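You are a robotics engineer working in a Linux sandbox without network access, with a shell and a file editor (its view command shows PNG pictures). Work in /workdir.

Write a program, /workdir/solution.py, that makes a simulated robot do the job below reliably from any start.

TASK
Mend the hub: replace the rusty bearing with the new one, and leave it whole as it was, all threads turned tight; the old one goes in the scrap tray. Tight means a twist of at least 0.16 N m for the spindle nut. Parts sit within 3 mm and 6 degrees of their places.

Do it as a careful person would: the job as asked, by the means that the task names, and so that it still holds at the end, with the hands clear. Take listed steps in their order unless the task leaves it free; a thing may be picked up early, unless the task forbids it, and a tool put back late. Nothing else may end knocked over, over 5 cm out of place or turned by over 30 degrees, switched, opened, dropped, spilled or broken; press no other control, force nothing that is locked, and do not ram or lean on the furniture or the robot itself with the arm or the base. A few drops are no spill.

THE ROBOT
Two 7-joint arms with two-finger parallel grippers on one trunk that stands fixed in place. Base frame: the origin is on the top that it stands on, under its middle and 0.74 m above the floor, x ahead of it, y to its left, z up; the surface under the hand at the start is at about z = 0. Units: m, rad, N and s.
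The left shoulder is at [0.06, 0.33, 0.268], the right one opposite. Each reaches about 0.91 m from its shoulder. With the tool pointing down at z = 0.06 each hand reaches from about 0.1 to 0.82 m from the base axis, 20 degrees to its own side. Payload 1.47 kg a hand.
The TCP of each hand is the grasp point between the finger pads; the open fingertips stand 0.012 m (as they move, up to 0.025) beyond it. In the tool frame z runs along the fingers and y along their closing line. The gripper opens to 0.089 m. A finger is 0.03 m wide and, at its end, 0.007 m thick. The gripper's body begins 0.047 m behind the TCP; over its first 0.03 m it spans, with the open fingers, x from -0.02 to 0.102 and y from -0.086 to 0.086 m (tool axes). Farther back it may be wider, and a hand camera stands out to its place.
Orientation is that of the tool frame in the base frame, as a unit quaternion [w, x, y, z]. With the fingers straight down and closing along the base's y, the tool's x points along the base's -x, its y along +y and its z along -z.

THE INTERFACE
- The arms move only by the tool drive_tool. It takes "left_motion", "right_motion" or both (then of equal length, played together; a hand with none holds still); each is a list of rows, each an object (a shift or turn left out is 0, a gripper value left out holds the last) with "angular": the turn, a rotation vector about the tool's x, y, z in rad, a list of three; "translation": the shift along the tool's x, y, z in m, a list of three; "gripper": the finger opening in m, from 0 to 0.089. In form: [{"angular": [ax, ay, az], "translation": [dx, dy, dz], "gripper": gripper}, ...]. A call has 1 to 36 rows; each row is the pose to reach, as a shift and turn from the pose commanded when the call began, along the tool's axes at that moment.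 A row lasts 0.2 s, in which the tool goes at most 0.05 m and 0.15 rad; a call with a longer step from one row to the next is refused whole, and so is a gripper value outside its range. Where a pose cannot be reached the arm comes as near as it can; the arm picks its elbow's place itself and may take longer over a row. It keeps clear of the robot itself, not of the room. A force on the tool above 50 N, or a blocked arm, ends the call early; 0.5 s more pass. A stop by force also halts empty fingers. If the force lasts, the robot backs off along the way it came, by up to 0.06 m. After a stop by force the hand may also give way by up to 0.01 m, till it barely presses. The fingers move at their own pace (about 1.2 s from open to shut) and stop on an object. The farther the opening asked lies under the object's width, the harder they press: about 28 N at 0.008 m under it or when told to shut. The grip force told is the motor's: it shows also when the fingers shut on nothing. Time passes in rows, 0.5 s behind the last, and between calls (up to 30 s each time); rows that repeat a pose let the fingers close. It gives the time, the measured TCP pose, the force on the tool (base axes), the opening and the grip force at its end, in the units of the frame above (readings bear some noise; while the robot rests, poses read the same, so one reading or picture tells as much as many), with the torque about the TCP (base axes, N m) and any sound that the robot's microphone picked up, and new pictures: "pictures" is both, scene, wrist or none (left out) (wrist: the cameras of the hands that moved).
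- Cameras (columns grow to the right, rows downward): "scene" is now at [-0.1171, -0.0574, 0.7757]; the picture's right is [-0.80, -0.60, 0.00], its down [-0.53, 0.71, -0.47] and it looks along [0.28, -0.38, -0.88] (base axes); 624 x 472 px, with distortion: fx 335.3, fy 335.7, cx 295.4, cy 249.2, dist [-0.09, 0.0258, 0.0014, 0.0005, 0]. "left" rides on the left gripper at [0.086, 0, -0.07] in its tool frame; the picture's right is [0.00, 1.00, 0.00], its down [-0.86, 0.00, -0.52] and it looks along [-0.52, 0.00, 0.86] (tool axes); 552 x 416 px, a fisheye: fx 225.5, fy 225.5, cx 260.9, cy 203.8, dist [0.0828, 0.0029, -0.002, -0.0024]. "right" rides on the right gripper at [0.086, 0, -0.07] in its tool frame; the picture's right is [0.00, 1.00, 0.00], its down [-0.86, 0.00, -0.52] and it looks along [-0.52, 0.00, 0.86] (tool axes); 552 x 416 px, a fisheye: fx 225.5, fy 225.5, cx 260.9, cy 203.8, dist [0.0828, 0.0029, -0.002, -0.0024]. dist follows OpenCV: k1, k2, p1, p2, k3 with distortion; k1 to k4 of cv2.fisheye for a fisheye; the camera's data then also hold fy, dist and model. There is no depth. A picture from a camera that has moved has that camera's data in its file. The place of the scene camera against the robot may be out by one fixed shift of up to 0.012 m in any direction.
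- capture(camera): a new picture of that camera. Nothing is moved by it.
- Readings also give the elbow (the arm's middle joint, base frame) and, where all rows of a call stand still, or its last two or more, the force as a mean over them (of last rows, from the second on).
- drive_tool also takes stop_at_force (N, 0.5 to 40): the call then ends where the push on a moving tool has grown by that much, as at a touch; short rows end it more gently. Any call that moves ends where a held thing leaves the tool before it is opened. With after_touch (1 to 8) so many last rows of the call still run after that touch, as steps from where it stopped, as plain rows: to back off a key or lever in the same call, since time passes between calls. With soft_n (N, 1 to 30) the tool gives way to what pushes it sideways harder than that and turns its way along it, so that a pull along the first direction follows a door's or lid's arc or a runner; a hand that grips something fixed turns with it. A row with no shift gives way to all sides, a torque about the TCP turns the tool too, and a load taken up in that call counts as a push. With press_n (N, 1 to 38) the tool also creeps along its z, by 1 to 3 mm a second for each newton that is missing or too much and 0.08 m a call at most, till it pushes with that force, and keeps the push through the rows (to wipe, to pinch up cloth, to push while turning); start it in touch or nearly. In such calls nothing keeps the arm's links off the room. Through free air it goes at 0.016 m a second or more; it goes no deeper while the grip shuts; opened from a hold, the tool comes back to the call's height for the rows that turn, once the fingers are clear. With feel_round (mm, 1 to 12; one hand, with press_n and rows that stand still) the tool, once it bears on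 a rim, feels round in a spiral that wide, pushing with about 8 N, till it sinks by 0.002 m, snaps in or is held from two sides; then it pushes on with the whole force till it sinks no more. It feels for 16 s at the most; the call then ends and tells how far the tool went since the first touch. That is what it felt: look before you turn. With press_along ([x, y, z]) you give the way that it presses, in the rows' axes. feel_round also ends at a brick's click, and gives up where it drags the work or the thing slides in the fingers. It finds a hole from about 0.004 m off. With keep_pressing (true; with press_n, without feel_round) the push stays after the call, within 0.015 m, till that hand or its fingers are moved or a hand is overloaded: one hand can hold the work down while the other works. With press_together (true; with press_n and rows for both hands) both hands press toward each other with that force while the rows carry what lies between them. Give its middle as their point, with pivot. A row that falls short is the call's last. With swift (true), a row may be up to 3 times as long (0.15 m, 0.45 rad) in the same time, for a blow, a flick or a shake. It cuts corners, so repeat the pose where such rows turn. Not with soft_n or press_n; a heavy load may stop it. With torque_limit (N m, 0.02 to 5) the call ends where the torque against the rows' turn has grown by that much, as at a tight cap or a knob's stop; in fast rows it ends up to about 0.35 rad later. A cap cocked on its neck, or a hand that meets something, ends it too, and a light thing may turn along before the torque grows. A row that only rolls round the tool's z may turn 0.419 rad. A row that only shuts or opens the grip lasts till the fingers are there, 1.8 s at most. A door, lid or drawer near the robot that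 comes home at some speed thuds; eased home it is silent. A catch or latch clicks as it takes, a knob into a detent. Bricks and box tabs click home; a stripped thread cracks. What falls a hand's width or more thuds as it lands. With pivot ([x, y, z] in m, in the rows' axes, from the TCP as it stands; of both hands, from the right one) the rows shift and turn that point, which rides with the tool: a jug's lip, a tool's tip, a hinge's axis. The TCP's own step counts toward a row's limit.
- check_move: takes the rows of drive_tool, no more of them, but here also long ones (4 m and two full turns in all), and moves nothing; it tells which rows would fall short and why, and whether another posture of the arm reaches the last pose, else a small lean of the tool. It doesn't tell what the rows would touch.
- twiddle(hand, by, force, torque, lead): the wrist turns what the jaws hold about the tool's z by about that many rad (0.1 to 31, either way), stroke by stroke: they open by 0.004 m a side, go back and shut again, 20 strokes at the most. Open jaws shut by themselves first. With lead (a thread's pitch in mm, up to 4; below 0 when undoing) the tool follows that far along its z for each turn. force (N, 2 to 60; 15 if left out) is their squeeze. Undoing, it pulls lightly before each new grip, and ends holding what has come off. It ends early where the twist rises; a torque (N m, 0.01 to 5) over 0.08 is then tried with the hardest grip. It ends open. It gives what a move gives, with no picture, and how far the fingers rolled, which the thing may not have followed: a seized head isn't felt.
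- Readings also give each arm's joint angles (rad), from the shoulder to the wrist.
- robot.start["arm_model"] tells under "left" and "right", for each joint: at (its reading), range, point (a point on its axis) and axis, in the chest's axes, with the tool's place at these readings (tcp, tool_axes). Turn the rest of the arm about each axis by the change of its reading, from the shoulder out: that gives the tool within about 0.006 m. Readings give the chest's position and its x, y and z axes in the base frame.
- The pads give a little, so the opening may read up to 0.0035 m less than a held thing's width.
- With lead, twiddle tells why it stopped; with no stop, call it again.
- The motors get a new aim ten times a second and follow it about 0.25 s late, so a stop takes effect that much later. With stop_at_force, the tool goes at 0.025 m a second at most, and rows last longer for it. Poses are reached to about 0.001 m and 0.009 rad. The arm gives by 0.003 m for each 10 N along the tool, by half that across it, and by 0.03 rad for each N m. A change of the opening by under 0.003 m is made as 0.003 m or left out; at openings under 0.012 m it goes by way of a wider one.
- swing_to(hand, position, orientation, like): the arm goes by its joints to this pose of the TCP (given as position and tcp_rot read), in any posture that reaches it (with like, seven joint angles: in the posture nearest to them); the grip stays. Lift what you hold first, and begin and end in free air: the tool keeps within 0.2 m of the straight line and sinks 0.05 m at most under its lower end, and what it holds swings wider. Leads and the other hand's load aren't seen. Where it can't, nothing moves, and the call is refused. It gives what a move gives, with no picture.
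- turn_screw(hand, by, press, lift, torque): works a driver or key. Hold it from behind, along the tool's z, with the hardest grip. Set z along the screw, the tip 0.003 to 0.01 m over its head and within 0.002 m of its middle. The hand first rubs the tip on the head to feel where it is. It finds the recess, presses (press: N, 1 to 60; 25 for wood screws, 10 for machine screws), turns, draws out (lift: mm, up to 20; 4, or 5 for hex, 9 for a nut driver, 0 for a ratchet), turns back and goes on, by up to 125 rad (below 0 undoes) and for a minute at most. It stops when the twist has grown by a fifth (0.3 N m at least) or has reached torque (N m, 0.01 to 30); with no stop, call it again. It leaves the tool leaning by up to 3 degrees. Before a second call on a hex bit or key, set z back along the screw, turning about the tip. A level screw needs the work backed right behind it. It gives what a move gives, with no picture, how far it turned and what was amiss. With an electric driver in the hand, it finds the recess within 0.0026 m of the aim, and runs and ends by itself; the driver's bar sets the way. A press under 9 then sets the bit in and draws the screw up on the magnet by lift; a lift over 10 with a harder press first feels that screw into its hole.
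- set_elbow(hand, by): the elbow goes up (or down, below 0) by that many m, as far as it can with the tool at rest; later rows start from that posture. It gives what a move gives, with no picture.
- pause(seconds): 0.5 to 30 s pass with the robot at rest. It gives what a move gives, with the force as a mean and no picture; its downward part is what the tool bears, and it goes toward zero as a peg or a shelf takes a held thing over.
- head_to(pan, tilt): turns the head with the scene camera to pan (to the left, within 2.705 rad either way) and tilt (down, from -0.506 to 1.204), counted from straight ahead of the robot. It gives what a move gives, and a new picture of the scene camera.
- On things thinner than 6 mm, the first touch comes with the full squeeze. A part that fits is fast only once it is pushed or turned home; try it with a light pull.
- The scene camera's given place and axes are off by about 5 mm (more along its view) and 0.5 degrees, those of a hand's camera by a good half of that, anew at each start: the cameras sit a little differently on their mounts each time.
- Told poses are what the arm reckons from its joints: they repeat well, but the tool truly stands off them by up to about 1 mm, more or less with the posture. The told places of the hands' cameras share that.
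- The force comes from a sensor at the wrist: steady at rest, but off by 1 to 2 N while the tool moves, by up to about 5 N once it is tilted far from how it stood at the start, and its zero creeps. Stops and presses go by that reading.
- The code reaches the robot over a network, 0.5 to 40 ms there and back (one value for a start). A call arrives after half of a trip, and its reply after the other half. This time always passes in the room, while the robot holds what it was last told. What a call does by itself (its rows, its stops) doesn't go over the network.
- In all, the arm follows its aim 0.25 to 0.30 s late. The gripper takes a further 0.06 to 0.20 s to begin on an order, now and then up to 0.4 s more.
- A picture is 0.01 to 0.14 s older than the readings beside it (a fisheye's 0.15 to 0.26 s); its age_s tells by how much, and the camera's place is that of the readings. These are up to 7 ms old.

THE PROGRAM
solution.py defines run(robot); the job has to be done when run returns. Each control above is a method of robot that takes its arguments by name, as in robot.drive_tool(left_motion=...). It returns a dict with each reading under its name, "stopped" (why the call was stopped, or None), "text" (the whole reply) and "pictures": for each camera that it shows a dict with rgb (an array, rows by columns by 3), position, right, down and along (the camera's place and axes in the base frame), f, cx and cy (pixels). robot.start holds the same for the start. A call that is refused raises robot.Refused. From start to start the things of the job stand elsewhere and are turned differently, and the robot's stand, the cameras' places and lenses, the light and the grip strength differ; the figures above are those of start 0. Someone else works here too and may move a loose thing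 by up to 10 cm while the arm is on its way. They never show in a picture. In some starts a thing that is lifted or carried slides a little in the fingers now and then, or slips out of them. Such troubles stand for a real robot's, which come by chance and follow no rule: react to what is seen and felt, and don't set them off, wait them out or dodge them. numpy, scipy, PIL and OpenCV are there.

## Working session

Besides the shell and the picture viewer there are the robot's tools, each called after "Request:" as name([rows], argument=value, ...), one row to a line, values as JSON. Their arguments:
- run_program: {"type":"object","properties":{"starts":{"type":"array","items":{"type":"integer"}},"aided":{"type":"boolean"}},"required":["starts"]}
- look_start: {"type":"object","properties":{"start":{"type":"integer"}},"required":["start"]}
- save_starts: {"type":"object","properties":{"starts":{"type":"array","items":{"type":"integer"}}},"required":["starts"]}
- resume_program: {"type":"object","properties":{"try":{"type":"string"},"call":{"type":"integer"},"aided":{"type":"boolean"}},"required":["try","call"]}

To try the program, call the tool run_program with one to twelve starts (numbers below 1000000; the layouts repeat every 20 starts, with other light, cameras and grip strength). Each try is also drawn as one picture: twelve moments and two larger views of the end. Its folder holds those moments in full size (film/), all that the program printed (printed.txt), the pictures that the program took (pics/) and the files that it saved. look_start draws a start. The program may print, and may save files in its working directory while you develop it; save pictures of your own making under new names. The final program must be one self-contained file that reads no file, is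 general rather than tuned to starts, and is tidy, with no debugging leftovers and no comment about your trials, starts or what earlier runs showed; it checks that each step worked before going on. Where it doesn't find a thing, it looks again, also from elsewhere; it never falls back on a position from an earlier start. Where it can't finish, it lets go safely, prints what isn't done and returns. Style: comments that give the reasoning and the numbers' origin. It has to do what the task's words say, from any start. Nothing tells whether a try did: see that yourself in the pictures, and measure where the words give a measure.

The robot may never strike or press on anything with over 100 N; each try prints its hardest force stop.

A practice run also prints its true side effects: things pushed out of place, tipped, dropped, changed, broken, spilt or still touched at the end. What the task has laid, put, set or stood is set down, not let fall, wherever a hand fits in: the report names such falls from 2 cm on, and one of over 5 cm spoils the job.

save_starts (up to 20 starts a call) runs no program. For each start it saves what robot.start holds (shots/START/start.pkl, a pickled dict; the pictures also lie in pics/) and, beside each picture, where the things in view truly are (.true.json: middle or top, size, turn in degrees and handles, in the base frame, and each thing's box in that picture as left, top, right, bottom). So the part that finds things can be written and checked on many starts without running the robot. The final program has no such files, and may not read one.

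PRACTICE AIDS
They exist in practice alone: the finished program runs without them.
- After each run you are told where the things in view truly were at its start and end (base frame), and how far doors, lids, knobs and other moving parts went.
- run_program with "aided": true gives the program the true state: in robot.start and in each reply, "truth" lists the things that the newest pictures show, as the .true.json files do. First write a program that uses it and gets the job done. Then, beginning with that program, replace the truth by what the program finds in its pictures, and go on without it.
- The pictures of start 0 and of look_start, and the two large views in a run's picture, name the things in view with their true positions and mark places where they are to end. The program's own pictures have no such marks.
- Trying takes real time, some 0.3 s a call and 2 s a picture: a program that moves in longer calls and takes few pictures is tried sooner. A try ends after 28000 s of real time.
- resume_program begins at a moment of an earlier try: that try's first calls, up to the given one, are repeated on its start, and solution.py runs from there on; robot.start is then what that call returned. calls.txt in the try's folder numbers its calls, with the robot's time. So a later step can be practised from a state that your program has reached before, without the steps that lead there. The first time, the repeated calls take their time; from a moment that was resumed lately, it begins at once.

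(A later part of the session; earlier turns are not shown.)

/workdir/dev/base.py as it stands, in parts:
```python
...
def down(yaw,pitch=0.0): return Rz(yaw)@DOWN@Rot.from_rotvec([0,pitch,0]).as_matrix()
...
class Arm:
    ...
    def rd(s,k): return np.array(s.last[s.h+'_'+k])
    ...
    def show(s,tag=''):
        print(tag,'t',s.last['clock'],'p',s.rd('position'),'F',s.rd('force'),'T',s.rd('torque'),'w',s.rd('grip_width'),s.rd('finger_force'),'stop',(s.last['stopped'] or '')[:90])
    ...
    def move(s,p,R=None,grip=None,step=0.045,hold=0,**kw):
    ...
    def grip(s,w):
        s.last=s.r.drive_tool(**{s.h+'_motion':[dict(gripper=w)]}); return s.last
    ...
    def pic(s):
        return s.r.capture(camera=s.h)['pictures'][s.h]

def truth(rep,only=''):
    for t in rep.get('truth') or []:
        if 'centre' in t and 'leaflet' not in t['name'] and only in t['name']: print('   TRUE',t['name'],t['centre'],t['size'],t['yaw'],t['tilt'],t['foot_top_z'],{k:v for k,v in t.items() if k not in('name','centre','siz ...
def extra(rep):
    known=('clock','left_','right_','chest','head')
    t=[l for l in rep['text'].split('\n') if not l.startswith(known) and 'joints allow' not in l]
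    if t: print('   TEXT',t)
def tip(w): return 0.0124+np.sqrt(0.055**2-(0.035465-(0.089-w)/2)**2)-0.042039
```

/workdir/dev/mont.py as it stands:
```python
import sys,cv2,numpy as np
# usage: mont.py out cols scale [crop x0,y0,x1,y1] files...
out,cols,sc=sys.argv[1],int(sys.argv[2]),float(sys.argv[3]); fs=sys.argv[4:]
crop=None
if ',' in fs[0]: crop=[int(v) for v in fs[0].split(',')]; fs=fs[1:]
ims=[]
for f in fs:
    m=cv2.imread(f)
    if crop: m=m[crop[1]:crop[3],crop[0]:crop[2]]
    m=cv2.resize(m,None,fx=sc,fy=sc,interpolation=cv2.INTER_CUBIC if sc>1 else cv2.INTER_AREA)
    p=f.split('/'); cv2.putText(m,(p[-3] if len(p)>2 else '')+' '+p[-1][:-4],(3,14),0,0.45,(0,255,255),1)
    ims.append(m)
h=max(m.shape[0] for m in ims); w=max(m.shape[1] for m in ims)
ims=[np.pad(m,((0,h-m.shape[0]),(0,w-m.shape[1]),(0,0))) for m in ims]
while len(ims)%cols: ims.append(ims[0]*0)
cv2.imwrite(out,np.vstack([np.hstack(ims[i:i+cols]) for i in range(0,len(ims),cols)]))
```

View /workdir/pics/m.png

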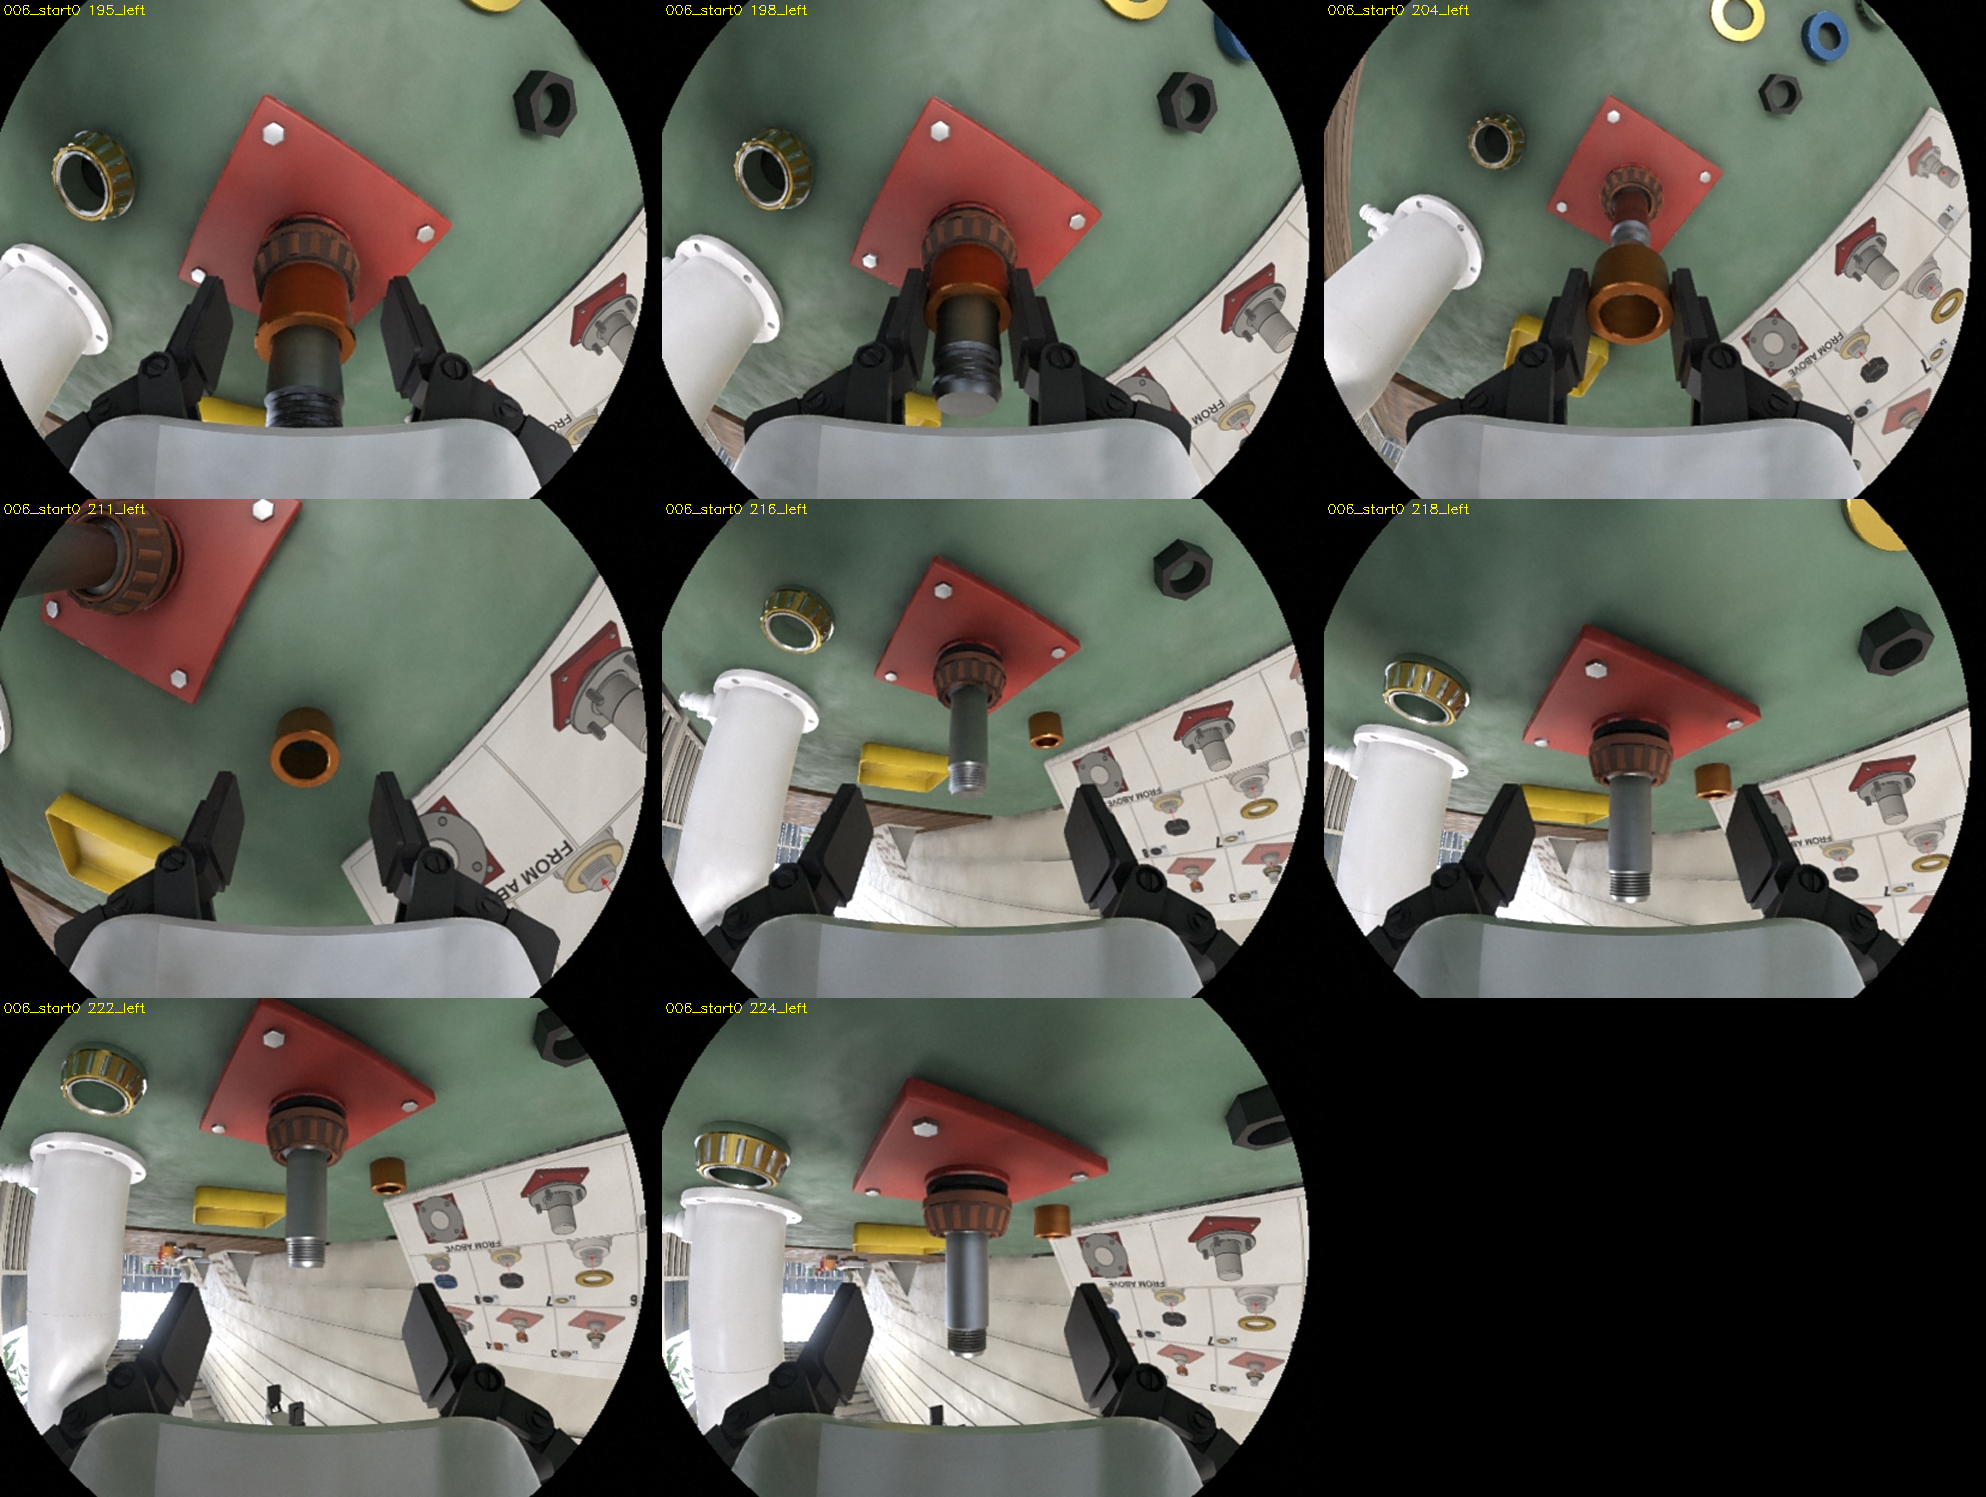

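```bash
cd /workdir; tail -1 runs/006_start0/calls.txt; cat > dev/e6.py <<'E'
def run(robot):
    L=Arm(robot,'left')
    H=np.array([0.222,-0.155,0])
    Rt=down(-1.0,-0.6)
    off=Rt@np.array([-0.003,0,0.012])
    G=H+[0,0,0.031]-off
    L.move(G+[0,0,0.11],Rt,grip=0.07); L.move(G+[0,0,0.06]); L.move(G,stop_at_force=4); L.show('down'); L.pic()
    L.grip(0.04); L.show('rusty'); L.pic()
    for k in range(1,10):
        L.move(G+[0,0,0.003*k],hold=1); L.show(); extra(L.last)
    L.move(G+[0,0,0.11],step=0.01); L.show(); truth(robot.capture(camera='left'),'rusty')
    P=np.array([0.33,-0.09,0.007])-off
    L.move(P+[0,0,0.135]); L.move(P+[0,0,0.012]); L.move(P+[0,0,-0.01],step=0.001,stop_at_force=3); L.show('put')
    L.grip(0.07); L.move(P+[0,0,0.04]); truth(robot.capture(camera='left'),'rusty'); L.move(P+[0,0,0.15])
    N=np.array([0.094,-0.178,0])
    Rt=down(-1.6,-0.6); off=Rt@np.array([-0.003,0,0.014])
    L.move(N+[0.03,0.03,0.17],Rt); L.show()
    for h in (0.0075,):
        G=N+[0,0,0.0]-off
        L.move(G+[0,0,0.05]); L.pic();L.move(G+[0,0,0.015],grip=0.053+0.012); L.move(G+[0,0,0.0],step=0.001,stop_at_force=3); L.show('touch')
        z=L.p[2]; L.move(L.p+[0,0,0.005]); L.grip(0.04); L.show('new'); L.pic(); z=L.rd('position')[2]
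    L.move(L.p+[0,0,0.14]); truth(robot.capture(camera='left'),'new')
    G=H-off; G[2]=z
    L.move(G+[0,0,0.125]); truth(robot.capture(camera='left'),'new')
    L.move(G+[0,0,0.015],step=0.004,stop_at_force=4); L.show('new down'); print('bottom',L.rd('position')[2]-z); truth(robot.capture(camera='left'),'new')
    for k in range(10):
        L.move(L.p+[0,0,-0.002],hold=1); L.show(); extra(L.last)
        if L.rd('force')[2]>22: break
    truth(robot.capture(camera='left'),'new')
    L.grip(0.07); L.move(G+[0,0,0.14]); truth(robot.capture(camera='left'),'new')
E
cat dev/base.py dev/e6.py > solution.py
```

```text
194 377.6 s drive_tool
```

Request:
resume_program(try="006_start0", call=194, aided=true)

```text
start 0: the program ran to its end; ended at 434 s after 50 calls; force stops 1, the hardest at 72 N; side effects: none; picture: runs/007_start0/film.png
truly, at the start (base frame, m): new bearing middle [0.094, -0.178, 0.01], turned -148.0 degrees; alloy hub body middle [0.222, -0.155, 0.053], turned -90.0 degrees; grease cap middle [0.222, -0.155, 0.102], turned -90.0 degrees; scrap tray top [0.258, -0.426, 0.004], turned -82.0 degrees; trailer hub leaflet middle [0.538, -0.085, 0.133], turned -88.0 degrees; scrap tray middle [0.258, -0.426, 0.015], turned -82.0 degrees
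truly, at the end (base frame, m): new bearing middle [0.093, -0.182, 0.01], turned -147.0 degrees; copper spacer sleeve middle [0.349, -0.2, 0.015], turned -90.0 degrees; alloy hub body middle [0.3, 0.269, 0.033], turned -90.0 degrees; small outer bearing middle [0.3, 0.129, 0.011], turned -90.0 degrees; thick spindle washer middle [0.21, 0.02, 0.003], turned -90.0 degrees; spindle nut middle [0.279, -0.009, 0.007], turned 122.0 degrees; blue nut retainer middle [0.281, 0.06, 0.007], turned -90.0 degrees; grease cap middle [0.199, 0.1, 0.028], turned -90.0 degrees; rusty bearing middle [0.331, -0.088, 0.01], turned -91.0 degrees; scrap tray top [0.258, -0.426, 0.004], turned -82.0 degrees; trailer hub leaflet middle [0.538, -0.085, 0.133], turned -88.0 degrees; scrap tray middle [0.258, -0.426, 0.015], turned -82.0 degrees
y as much as was asked; the c
   TRUE rusty bearing [0.331, -0.088, 0.01] [0.053, 0.053, 0.02] -91.0 0 [0.0, 0.02] {}
 t 406.3 p [ 0.1231 -0.1482  0.17  ] F [ 0.3  0.3 -0.6] T [-0.07  0.04 -0.02] w 0.0695 0.1 stop 
touch t 410.0 p [ 0.0946 -0.1675  0.025 ] F [0.4 0.8 0.9] T [-0.05  0.04 -0.02] w 0.0649 0.1 stop stopped in row 3 (left hand): the force on the tool changed by as much as was asked; the c
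new t 412.3 p [ 0.0938 -0.1682  0.0305] F [0.8 0.4 0.8] T [-0.06  0.01 -0.01] w 0.0504 28.0 stop 
   TRUE new bearing [0.093, -0.182, 0.01] [0.053, 0.053, 0.02] -147.0 0 [0.0, 0.02] {}
   TRUE new bearing [0.093, -0.182, 0.01] [0.053, 0.053, 0.02] -147.0 0 [0.0, 0.02] {}
new down t 421.3 p [ 0.2227 -0.1438  0.0484] F [0.3 1.2 1.2] T [-0.05  0.05 -0.04] w 0.0397 0.0 stop stopped in row 28 (left hand): the force on the tool changed by as much as was asked; the 
bottom 0.0179
   TRUE new bearing [0.093, -0.182, 0.01] [0.053, 0.053, 0.02] -147.0 0 [0.0, 0.02] {}
 t 422.2 p [ 0.2223 -0.1439  0.0482] F [0.3 3.  5.3] T [ 0.01  0.06 -0.03] w 0.0399 0.7 stop 
   TEXT ['stops so far: 1, the hardest at 72 N']
 t 423.2 p [ 0.2223 -0.1439  0.0482] F [-0.7  4.4 10. ] T [ 0.03  0.08 -0.01] w 0.0403 1.9 stop 
   TEXT ['stops so far: 1, the hardest at 72 N']
 t 424.8 p [ 0.2224 -0.1445  0.0472] F [-0.6  6.6 13. ] T [0.12 0.1  0.01] w 0.0443 3.8 stop 
   TEXT ['stops so far: 1, the hardest at 72 N']
 t 427.1 p [ 0.221  -0.1441  0.0486] F [-0.8  3.4  4.4] T [ 0.02  0.04 -0.01] w 0.0372 3.5 stop stopped in row 2 (left hand): the held thing left the tool; the commanded pose is now the 
   TEXT ['stops so far: 1, the hardest at 72 N', 'stopped in row 2 (left hand): the held thing left the tool; the commanded pose is now the measured one']
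 t 428.1 p [ 0.221  -0.1441  0.0485] F [-1.3  5.1  9.1] T [ 0.08  0.14 -0.03] w 0.0372 3.9 stop 
   TEXT ['stops so far: 1, the hardest at 72 N']
 t 429.0 p [ 0.221  -0.1441  0.0485] F [-1.9  7.4 14.4] T [ 0.12  0.15 -0.02] w 0.0372 4.2 stop 
   TEXT ['stops so far: 1, the hardest at 72 N']
 t 430.0 p [ 0.2211 -0.1441  0.0485] F [-2.   9.4 19.3] T [ 0.19  0.24 -0.04] w 0.0372 4.1 stop 
   TEXT ['stops so far: 1, the hardest at 72 N']
 t 430.9 p [ 0.2211 -0.1442  0.0483] F [-2.5 11.3 24.2] T [ 0.25  0.29 -0.04] w 0.038 6.0 stop 
   TEXT ['stops so far: 1, the hardest at 72 N']
   TRUE new bearing [0.093, -0.182, 0.01] [0.053, 0.053, 0.02] -147.0 0 [0.0, 0.02] {}
   TRUE new bearing [0.093, -0.182, 0.01] [0.053, 0.053, 0.02] -147.0 0 [0.0, 0.02] {}
```

```bash
cd /workdir; cut -c1-150 runs/007_start0/printed.txt | grep -v "stops so far" | head -24; python3 dev/mont.py pics/m.png 6 1.3 140,100,390,380 $(ls runs/007_start0/pics/*_left.png | tail -12)
```

```text
down t 384.2 p [ 0.2189 -0.1466  0.0407] F [0.3 0.3 0. ] T [-0.02  0.06 -0.04] w 0.0695 0.1 stop 
rusty t 385.6 p [ 0.2172 -0.1474  0.041 ] F [-2.1 -0.1  1.1] T [-0.13  0.37 -0.15] w 0.0521 28.2 stop 
 t 386.6 p [ 0.2172 -0.1473  0.041 ] F [-1.1 -3.7 -5.5] T [-0.12  0.13 -0.17] w 0.0521 27.6 stop 
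 t 387.5 p [ 0.2172 -0.1473  0.0411] F [ -0.5  -5.4 -10.2] T [ 0.02  0.07 -0.06] w 0.0521 28.3 stop 
 t 388.5 p [ 0.2176 -0.1471  0.0487] F [-1.4 -1.8 -1.8] T [-0.01  0.13 -0.09] w 0.0521 27.9 stop 
 t 389.5 p [ 0.2178 -0.1468  0.0519] F [-1.4 -2.1 -2.1] T [ 0.    0.12 -0.08] w 0.0521 27.4 stop 
 t 390.4 p [ 0.2176 -0.147   0.0543] F [-1.  -2.1 -2.2] T [ 0.    0.1  -0.07] w 0.0521 28.3 stop 
 t 392.2 p [ 0.2179 -0.1469  0.0585] F [ 0.3  0.2 -1.2] T [-0.01  0.08 -0.05] w 0.0521 28.2 stop 
 t 393.2 p [ 0.2178 -0.1464  0.0616] F [ 0.5  0.3 -1.1] T [-0.01  0.1  -0.06] w 0.0521 28.0 stop 
 t 394.1 p [ 0.2178 -0.1465  0.0642] F [ 0.6  0.4 -1.1] T [-0.02  0.11 -0.07] w 0.0521 28.5 stop 
 t 395.1 p [ 0.218  -0.1466  0.0683] F [ 0.4  0.3 -1. ] T [-0.02  0.09 -0.05] w 0.0521 28.0 stop 
 t 397.6 p [ 0.2176 -0.1467  0.1508] F [ 0.4  0.1 -1.1] T [ 0.01  0.09 -0.05] w 0.0521 28.2 stop 
   TRUE rusty bearing [0.222, -0.154, 0.144] [0.053, 0.053, 0.02] -90.0 0 [0.134, 0.154] {}
put t 401.5 p [ 0.326  -0.081   0.0272] F [0.5 0.4 0.2] T [-0.04  0.12 -0.05] w 0.0521 28.4 stop stopped in row 4 (left hand): the force on the tool c
   TRUE rusty bearing [0.331, -0.088, 0.01] [0.053, 0.053, 0.02] -91.0 0 [0.0, 0.02] {}
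 t 406.3 p [ 0.1231 -0.1482  0.17  ] F [ 0.3  0.3 -0.6] T [-0.07  0.04 -0.02] w 0.0695 0.1 stop 
touch t 410.0 p [ 0.0946 -0.1675  0.025 ] F [0.4 0.8 0.9] T [-0.05  0.04 -0.02] w 0.0649 0.1 stop stopped in row 3 (left hand): the force on the tool 
new t 412.3 p [ 0.0938 -0.1682  0.0305] F [0.8 0.4 0.8] T [-0.06  0.01 -0.01] w 0.0504 28.0 stop 
   TRUE new bearing [0.093, -0.182, 0.01] [0.053, 0.053, 0.02] -147.0 0 [0.0, 0.02] {}
   TRUE new bearing [0.093, -0.182, 0.01] [0.053, 0.053, 0.02] -147.0 0 [0.0, 0.02] {}
new down t 421.3 p [ 0.2227 -0.1438  0.0484] F [0.3 1.2 1.2] T [-0.05  0.05 -0.04] w 0.0397 0.0 stop stopped in row 28 (left hand): the force on the t
bottom 0.0179
   TRUE new bearing [0.093, -0.182, 0.01] [0.053, 0.053, 0.02] -147.0 0 [0.0, 0.02] {}
 t 422.2 p [ 0.2223 -0.1439  0.0482] F [0.3 3.  5.3] T [ 0.01  0.06 -0.03] w 0.0399 0.7 stop 
```

View /workdir/pics/m.png

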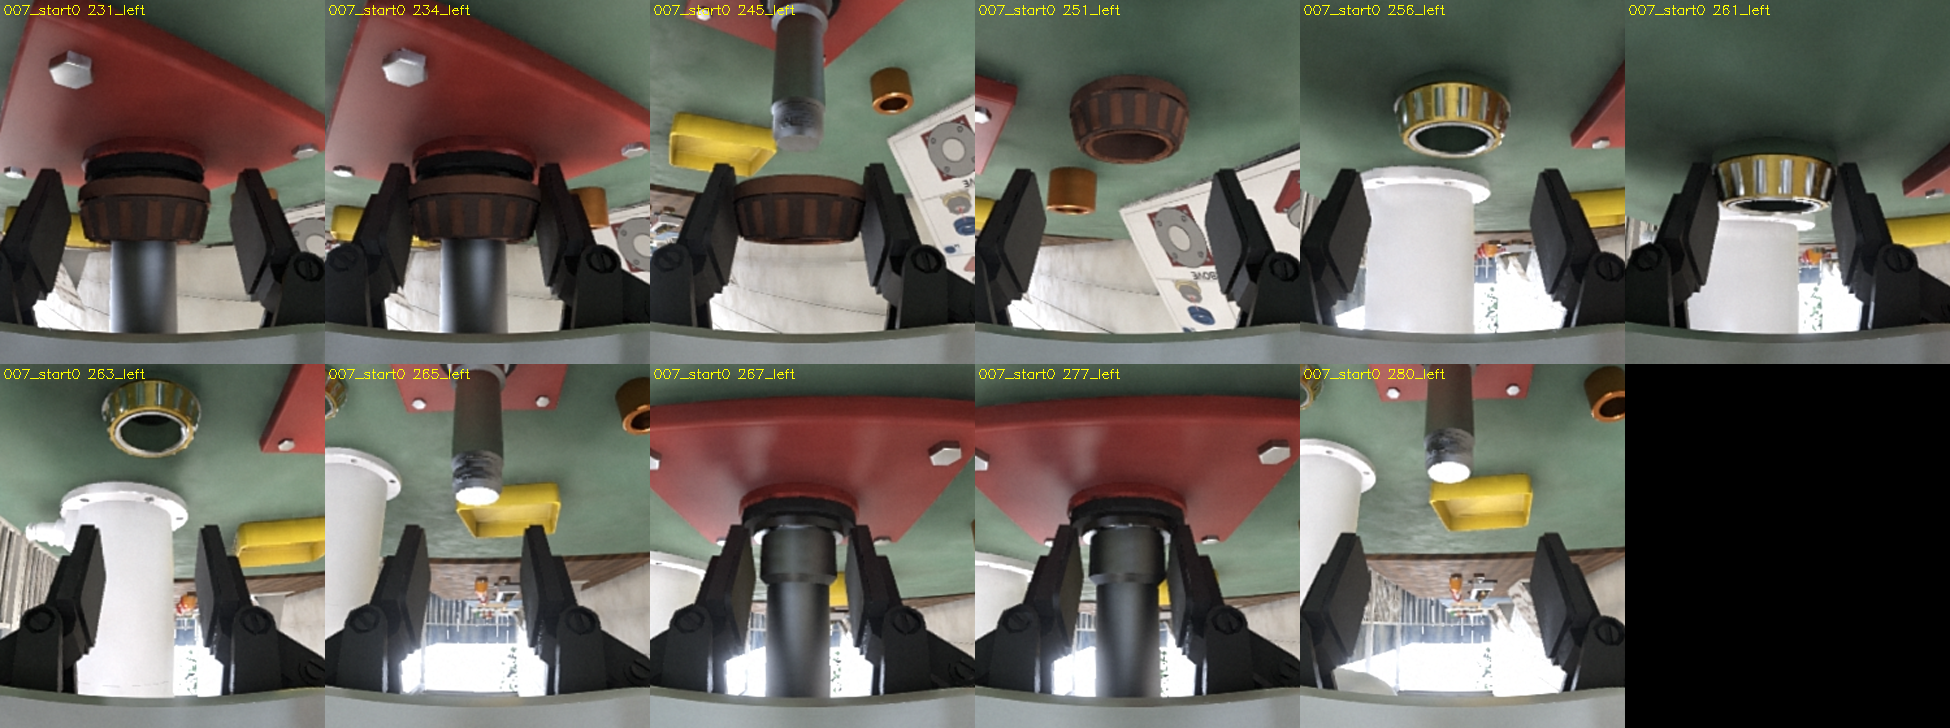

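```bash
cd /workdir; sed -n 210,222p runs/007_start0/calls.txt; sed -i "s/and 'joints allow' not in l/and 'joints allow' not in l and 'stops so far' not in l and not l.startswith('stopped in')/" dev/base.py
cat > dev/e7.py <<'E'
def run(robot):
    L=Arm(robot,'left')
    H=np.array([0.222,-0.155,0])
    N=np.array([0.094,-0.178,0])
    L.move(L.p*[1,1,0]+[0,0,0.17])
    Rt=down(-1.6,-0.68); off=Rt@np.array([0.0135,0,tip(0.052)-0.001])
    L.move(N+[0.03,0.03,0.17],Rt); L.show()
    G=N-off
    L.move(G+[0,0,0.05]);L.move(G+[0,0,0.012],grip=0.059); L.move(G+[0,0,-0.005],step=0.001,stop_at_force=2); L.show('touch'); print(L.p-G)
    L.move(L.rd('position')*[0,0,1]+G*[1,1,0]+[0,0,0.0022],hold=1); L.grip(0.043); L.show('new'); L.pic(); z=L.rd('position')[2]
    L.move(L.p+[0,0,0.14]); truth(robot.capture(camera='left'),'new')
    G=H-off; G[2]=z
    L.move(G+[0,0,0.125]); truth(robot.capture(camera='left'),'new')
    L.move(G+[0,0,0.015],step=0.004,stop_at_force=4); L.show('new down'); print('bottom',L.rd('position')[2]-z); truth(robot.capture(camera='left'),'new')
    for k in range(10):
        L.move(L.p+[0,0,-0.002],hold=1); L.show(); extra(L.last)
        if L.rd('force')[2]>22 or L.last['stopped']: break
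    truth(robot.capture(camera='left'),'new')
    L.grip(0.07); L.move(G+[0,0,0.14]); truth(robot.capture(camera='left'),'new')
E
cat dev/base.py dev/e7.py > solution.py
```

```text
210 397.6 s drive_tool
211 397.6 s capture
212 399.0 s drive_tool
213 400.1 s drive_tool
214 401.5 s drive_tool
215 402.6 s drive_tool
216 403.4 s drive_tool
217 403.4 s capture
218 404.8 s drive_tool
219 406.3 s drive_tool
220 407.5 s drive_tool
221 407.5 s capture
222 408.8 s drive_tool
```

Request:
resume_program(try="007_start0", call=218, aided=true)

```text
start 0: the program ran to its end; ended at 437 s after 28 calls; force stops 0; side effects: none; picture: runs/008_start0/film.png
truly, at the start (base frame, m): new bearing middle [0.094, -0.178, 0.01], turned -148.0 degrees; alloy hub body middle [0.222, -0.155, 0.053], turned -90.0 degrees; grease cap middle [0.222, -0.155, 0.102], turned -90.0 degrees; scrap tray top [0.258, -0.426, 0.004], turned -82.0 degrees; trailer hub leaflet middle [0.538, -0.085, 0.133], turned -88.0 degrees; scrap tray middle [0.258, -0.426, 0.015], turned -82.0 degrees
truly, at the end (base frame, m): new bearing middle [0.222, -0.155, 0.034], turned -148.0 degrees; copper spacer sleeve middle [0.349, -0.2, 0.015], turned -90.0 degrees; alloy hub body middle [0.3, 0.269, 0.033], turned -90.0 degrees; small outer bearing middle [0.3, 0.129, 0.011], turned -90.0 degrees; thick spindle washer middle [0.21, 0.02, 0.003], turned -90.0 degrees; spindle nut middle [0.279, -0.009, 0.007], turned 122.0 degrees; blue nut retainer middle [0.281, 0.06, 0.007], turned -90.0 degrees; grease cap middle [0.199, 0.1, 0.028], turned -90.0 degrees; rusty bearing middle [0.331, -0.088, 0.01], turned -91.0 degrees; scrap tray top [0.258, -0.426, 0.004], turned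 -82.0 degrees; scrap tray middle [0.258, -0.426, 0.015], turned -82.0 degrees; trailer hub leaflet middle [0.538, -0.085, 0.133], turned -88.0 degrees
 t 407.3 p [ 0.1245 -0.1477  0.1699] F [0.1 0.3 0.1] T [-0.01  0.03 -0.02] w 0.0695 0.0 stop 
touch t 413.0 p [ 0.0952 -0.1751  0.0262] F [-0.1  0.4  0.5] T [-0.04  0.03 -0.02] w 0.0584 0.0 stop stopped in row 13 (left hand): the force on the tool changed by as much as was asked; the 
[ 0.00110848 -0.00023313  0.00085418]
new t 415.1 p [ 0.0939 -0.1748  0.0283] F [0.3 0.5 0.1] T [-0.02  0.01 -0.01] w 0.0521 24.1 stop 
   TRUE new bearing [0.093, -0.179, 0.15] [0.053, 0.053, 0.02] -148.0 0 [0.14, 0.161] {}
   TRUE new bearing [0.221, -0.156, 0.135] [0.053, 0.053, 0.02] -148.0 0 [0.125, 0.146] {}
new down t 424.1 p [ 0.2223 -0.1518  0.0521] F [-0.1  1.1  0.5] T [-0.06  0.04  0.  ] w 0.0521 24.9 stop stopped in row 28 (left hand): the force on the tool changed by as much as was asked; the 
bottom 0.0238
   TRUE new bearing [0.222, -0.155, 0.034] [0.053, 0.053, 0.02] -148.0 0 [0.024, 0.044] {}
 t 425.0 p [ 0.2223 -0.1519  0.052 ] F [0.8 0.8 4.3] T [-0.01  0.1  -0.02] w 0.0521 24.9 stop 
 t 426.0 p [ 0.2223 -0.1519  0.052 ] F [0.  2.9 8.9] T [-0.08 -0.1   0.05] w 0.0521 25.3 stop 
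 t 427.0 p [ 0.2222 -0.152   0.0519] F [-0.1  4.9 13.3] T [0.04 0.08 0.03] w 0.0521 24.5 stop 
 t 427.9 p [ 0.2222 -0.1524  0.0509] F [-0.7  5.4 15.4] T [ 0.01  0.06 -0.03] w 0.0521 25.1 stop 
 t 428.9 p [ 0.2222 -0.1529  0.0491] F [-0.7  5.2 15.3] T [-0.07  0.13 -0.07] w 0.0521 25.2 stop 
 t 429.9 p [ 0.2221 -0.1536  0.0469] F [-0.5  3.9 15.5] T [-0.08  0.17 -0.13] w 0.0521 25.2 stop 
 t 430.8 p [ 0.2221 -0.1536  0.0469] F [-0.7  5.3 18.9] T [-0.04  0.16 -0.04] w 0.0521 24.7 stop 
 t 431.8 p [ 0.2223 -0.1538  0.0434] F [-0.8  2.6 16. ] T [ 0.03  0.08 -0.1 ] w 0.0521 24.4 stop 
 t 432.8 p [ 0.2223 -0.1538  0.0434] F [-1.4  5.2 19.9] T [ 0.02  0.1  -0.13] w 0.0521 24.7 stop 
 t 433.7 p [ 0.2221 -0.1545  0.04  ] F [-0.7  2.9 15.5] T [-0.1   0.16  0.05] w 0.0517 24.4 stop 
   TRUE new bearing [0.222, -0.155, 0.034] [0.053, 0.053, 0.02] -148.0 0 [0.024, 0.044] {}
   TRUE new bearing [0.222, -0.155, 0.034] [0.053, 0.053, 0.02] -148.0 0 [0.024, 0.044] {}
```

```bash
cd /workdir; cut -c1-150 runs/008_start0/printed.txt | head -6; python3 dev/mont.py pics/m.png 6 1.3 140,100,390,380 $(ls runs/008_start0/pics/*_left.png | tail -6)
```

```text
 t 407.3 p [ 0.1245 -0.1477  0.1699] F [0.1 0.3 0.1] T [-0.01  0.03 -0.02] w 0.0695 0.0 stop 
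touch t 413.0 p [ 0.0952 -0.1751  0.0262] F [-0.1  0.4  0.5] T [-0.04  0.03 -0.02] w 0.0584 0.0 stop stopped in row 13 (left hand): the force on the t
[ 0.00110848 -0.00023313  0.00085418]
new t 415.1 p [ 0.0939 -0.1748  0.0283] F [0.3 0.5 0.1] T [-0.02  0.01 -0.01] w 0.0521 24.1 stop 
   TRUE new bearing [0.093, -0.179, 0.15] [0.053, 0.053, 0.02] -148.0 0 [0.14, 0.161] {}
   TRUE new bearing [0.221, -0.156, 0.135] [0.053, 0.053, 0.02] -148.0 0 [0.125, 0.146] {}
```

View /workdir/pics/m.png

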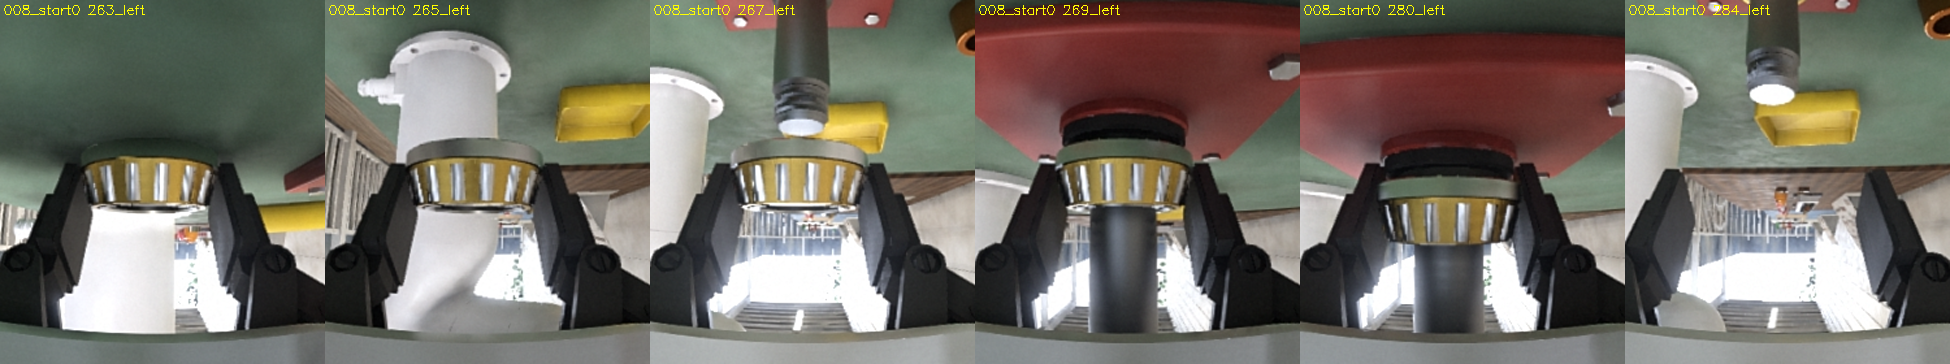

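```bash
cd /workdir; tail -1 runs/008_start0/calls.txt
cat > dev/e8.py <<'E'
def run(robot):
    L=Arm(robot,'left')
    H=np.array([0.222,-0.155,0])
    R=down(-1.0)
    L.move(H+[0,0,0.2],R); print(L.rd('joint angles'),L.rd('elbow'))
    def pick(P,zt,w,name,op=0.014,Rr=R):
        P=np.array(list(P)+[0]); z=zt+tip(w)
        L.move(L.p*[1,1,0]+[0,0,0.22]); L.move(P+[0,0,0.22],Rr,grip=w+op); L.move(P+[0,0,z+0.01]); L.move(P+[0,0,z],hold=1,stop_at_force=4)
        L.grip(w-0.02); L.show('pick '+name); z=L.rd('position')[2]
        L.move(P+[0,0,0.22]); L.move(H+[0,0,0.22],R); return z
    def fit(z,seat,name,op,press=15,start=0.116):
        L.move(H+[0,0,z+start]); truth(robot.capture(camera='left'),name)
        L.move(H+[0,0,z+seat-0.004],step=0.004,stop_at_force=3); L.show('down %.4f'%(L.rd('position')[2]-z)); extra(L.last)
        for k in range(14):
            L.move(L.p+[0,0,-0.002],hold=1); L.show('  %.4f'%(L.rd('position')[2]-z)); extra(L.last)
            if L.rd('force')[2]>press or L.last['stopped']: break
        L.move(L.rd('position')*[0,0,1]+H)
        if op: L.grip(op); L.move(H+[0,0,0.16]); truth(robot.capture(camera='left'),name)
    z=pick((0.349,-0.2),0.014,0.037,'spacer'); fit(z,0.044,'spacer',0.055,8)
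    z=pick((0.3,0.2695),0.040,0.056,'hub'); fit(z,0.020,'hub',0.07,8)
    z=pick((0.3,0.1295),0.0135,0.042,'outer'); fit(z,0.074,'outer',0.06,24)
    z=pick((0.21,0.02),0.001,0.046,'washer'); fit(z,0.096,'washer',0.06,4)
    z=pick((0.2795,-0.0095),0.003,0.032,'nut',0.02,down(-1.0+np.pi/6)); fit(z,0.101,'nut',0,4)
E
cat dev/base.py dev/e8.py > solution.py
```

```text
246 437.3 s capture
```

Request:
resume_program(try="008_start0", call=246, aided=true)

```text
start 0: the program ran to its end; ended at 585 s after 126 calls; force stops 0; side effects: th nut is still touched; picture: runs/009_start0/film.png
truly, at the start (base frame, m): new bearing middle [0.094, -0.178, 0.01], turned -148.0 degrees; alloy hub body middle [0.222, -0.155, 0.053], turned -90.0 degrees; grease cap middle [0.222, -0.155, 0.102], turned -90.0 degrees; scrap tray top [0.258, -0.426, 0.004], turned -82.0 degrees; trailer hub leaflet middle [0.538, -0.085, 0.133], turned -88.0 degrees; scrap tray middle [0.258, -0.426, 0.015], turned -82.0 degrees
truly, at the end (base frame, m): new bearing middle [0.222, -0.155, 0.034], turned -150.0 degrees; copper spacer sleeve middle [0.349, -0.2, 0.015], turned -90.0 degrees; alloy hub body middle [0.222, -0.156, 0.053], turned -92.0 degrees; small outer bearing middle [0.299, 0.129, 0.011], turned -90.0 degrees; thick spindle washer middle [0.21, 0.02, 0.003], turned -90.0 degrees; spindle nut middle [0.222, -0.155, 0.115], turned 93.0 degrees; blue nut retainer middle [0.281, 0.06, 0.007], turned -90.0 degrees; grease cap middle [0.199, 0.1, 0.028], turned -90.0 degrees; rusty bearing middle [0.331, -0.088, 0.01], turned -91.0 degrees; scrap tray top [0.258, -0.426, 0.004], turned -82.0 degrees; scrap tray middle [0.258, -0.426, 0.015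], turned -82.0 degrees; trailer hub leaflet middle [0.538, -0.085, 0.133], turned -88.0 degrees
6 0.0 stop 
  0.1033 t 558.0 p [ 0.222  -0.1552  0.1354] F [ 0.1  0.1 -0.2] T [0.01 0.03 0.  ] w 0.0256 0.0 stop 
  0.1033 t 559.0 p [ 0.222  -0.1552  0.1354] F [ 0.1  0.1 -0.3] T [0.01 0.03 0.  ] w 0.0256 0.0 stop 
  0.1033 t 560.0 p [ 0.222  -0.1552  0.1354] F [ 0.   0.2 -0.2] T [0.   0.01 0.  ] w 0.0256 0.1 stop 
SHORT [ 0.222  -0.1552  0.1254] clock: 560.9
left_position: [0.222, -0.1553, 0.1354]
left_tcp_rot: [0.0, 0.479, 0.878, -0.001]
left_force: [0.1, 0.1, -0.2]
left_torque: [0.0, 0.02, 0.0]
left_grip_width: 0.0256
left_finger_force: 0.0
left_joint angles: [1.185, 0.771, 0.12, 1.197, 3.053, -1.178, 0.305]
left_elbow: [0.1449, 0.1039, 0.442]
right_position: [0.3812, -0.5004, 0.3702]
right_tcp_rot: [0.0, -0.001, 1.0, -0.001]
right_force: [0.0, -0.3, 0.0]
right_torque: [0.03, 0.01, -0.01]
right_grip_width: 0.0888
right_finger_force: 0.0
right_joint angles: [-1.063, -0.428, 0.44, 2.002, 0.176, 1.531, 2.473]
right_elbow: [0.0411, -0.251, 0.5542]
left joints allow a turn about the tool's z of: [0.0, -2.618]
chest position: [-0.0001, -0.0, 0.268]
chest axes: [[1.0, 0.0, 0.0], [0.0, 1.0, 0.0], [0.0, 0.0, 1.0]]
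head pan, tilt: [-0.929, 1.08]
stops so far: 1, the hardest at 72 N
  0.1033 t 560.9 p [ 0.222  -0.1553  0.1354] F [ 0.1  0.1 -0.2] T [0.   0.02 0.  ] w 0.0256 0.0 stop 
  0.1033 t 561.9 p [ 0.222  -0.1553  0.1354] F [ 0.2  0.2 -0.2] T [-0.01  0.05 -0.01] w 0.0256 0.1 stop 
  0.1033 t 562.9 p [ 0.222  -0.1552  0.1354] F [ 0.2  0.1 -0.2] T [0.01 0.04 0.  ] w 0.0256 0.1 stop 
  0.1033 t 563.8 p [ 0.222  -0.1552  0.1354] F [ 0.2  0.  -0.2] T [0.01 0.05 0.  ] w 0.0256 0.1 stop 
  0.1033 t 564.8 p [ 0.222  -0.1552  0.1354] F [ 0.3  0.1 -0.3] T [0.01 0.05 0.  ] w 0.0256 0.1 stop 
   TRUE thick spindle washer [0.21, 0.02, 0.003] [0.046, 0.046, 0.005] -90.0 0 [0.0, 0.005] {}
pick nut t 574.2 p [ 0.2798 -0.0088  0.0363] F [ 0.  -0.3  0.2] T [0.03 0.01 0.  ] w 0.0319 27.6 stop 
   TRUE spindle nut [0.222, -0.154, 0.131] [0.032, 0.037, 0.014] 93.0 0 [0.124, 0.138] {}
   TRUE blue nut retainer [0.281, 0.06, 0.007] [0.043, 0.043, 0.013] -90.0 0 [0.0, 0.013] {}
down 0.1082 t 582.0 p [ 0.222  -0.1549  0.1445] F [ 0.1 -0.7  0.2] T [-0.04  0.03 -0.02] w 0.0319 27.8 stop stopped in row 5 (left hand): the force on the tool changed by as much as was asked; the c
  0.1082 t 582.9 p [ 0.222  -0.1548  0.1445] F [-1.3 -0.7  3.9] T [ 0.    0.06 -0.01] w 0.0319 27.8 stop 
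  0.1082 t 583.9 p [ 0.222  -0.1548  0.1445] F [-1.8  0.2  7.4] T [ 0.03  0.05 -0.01] w 0.0319 27.9 stop
```

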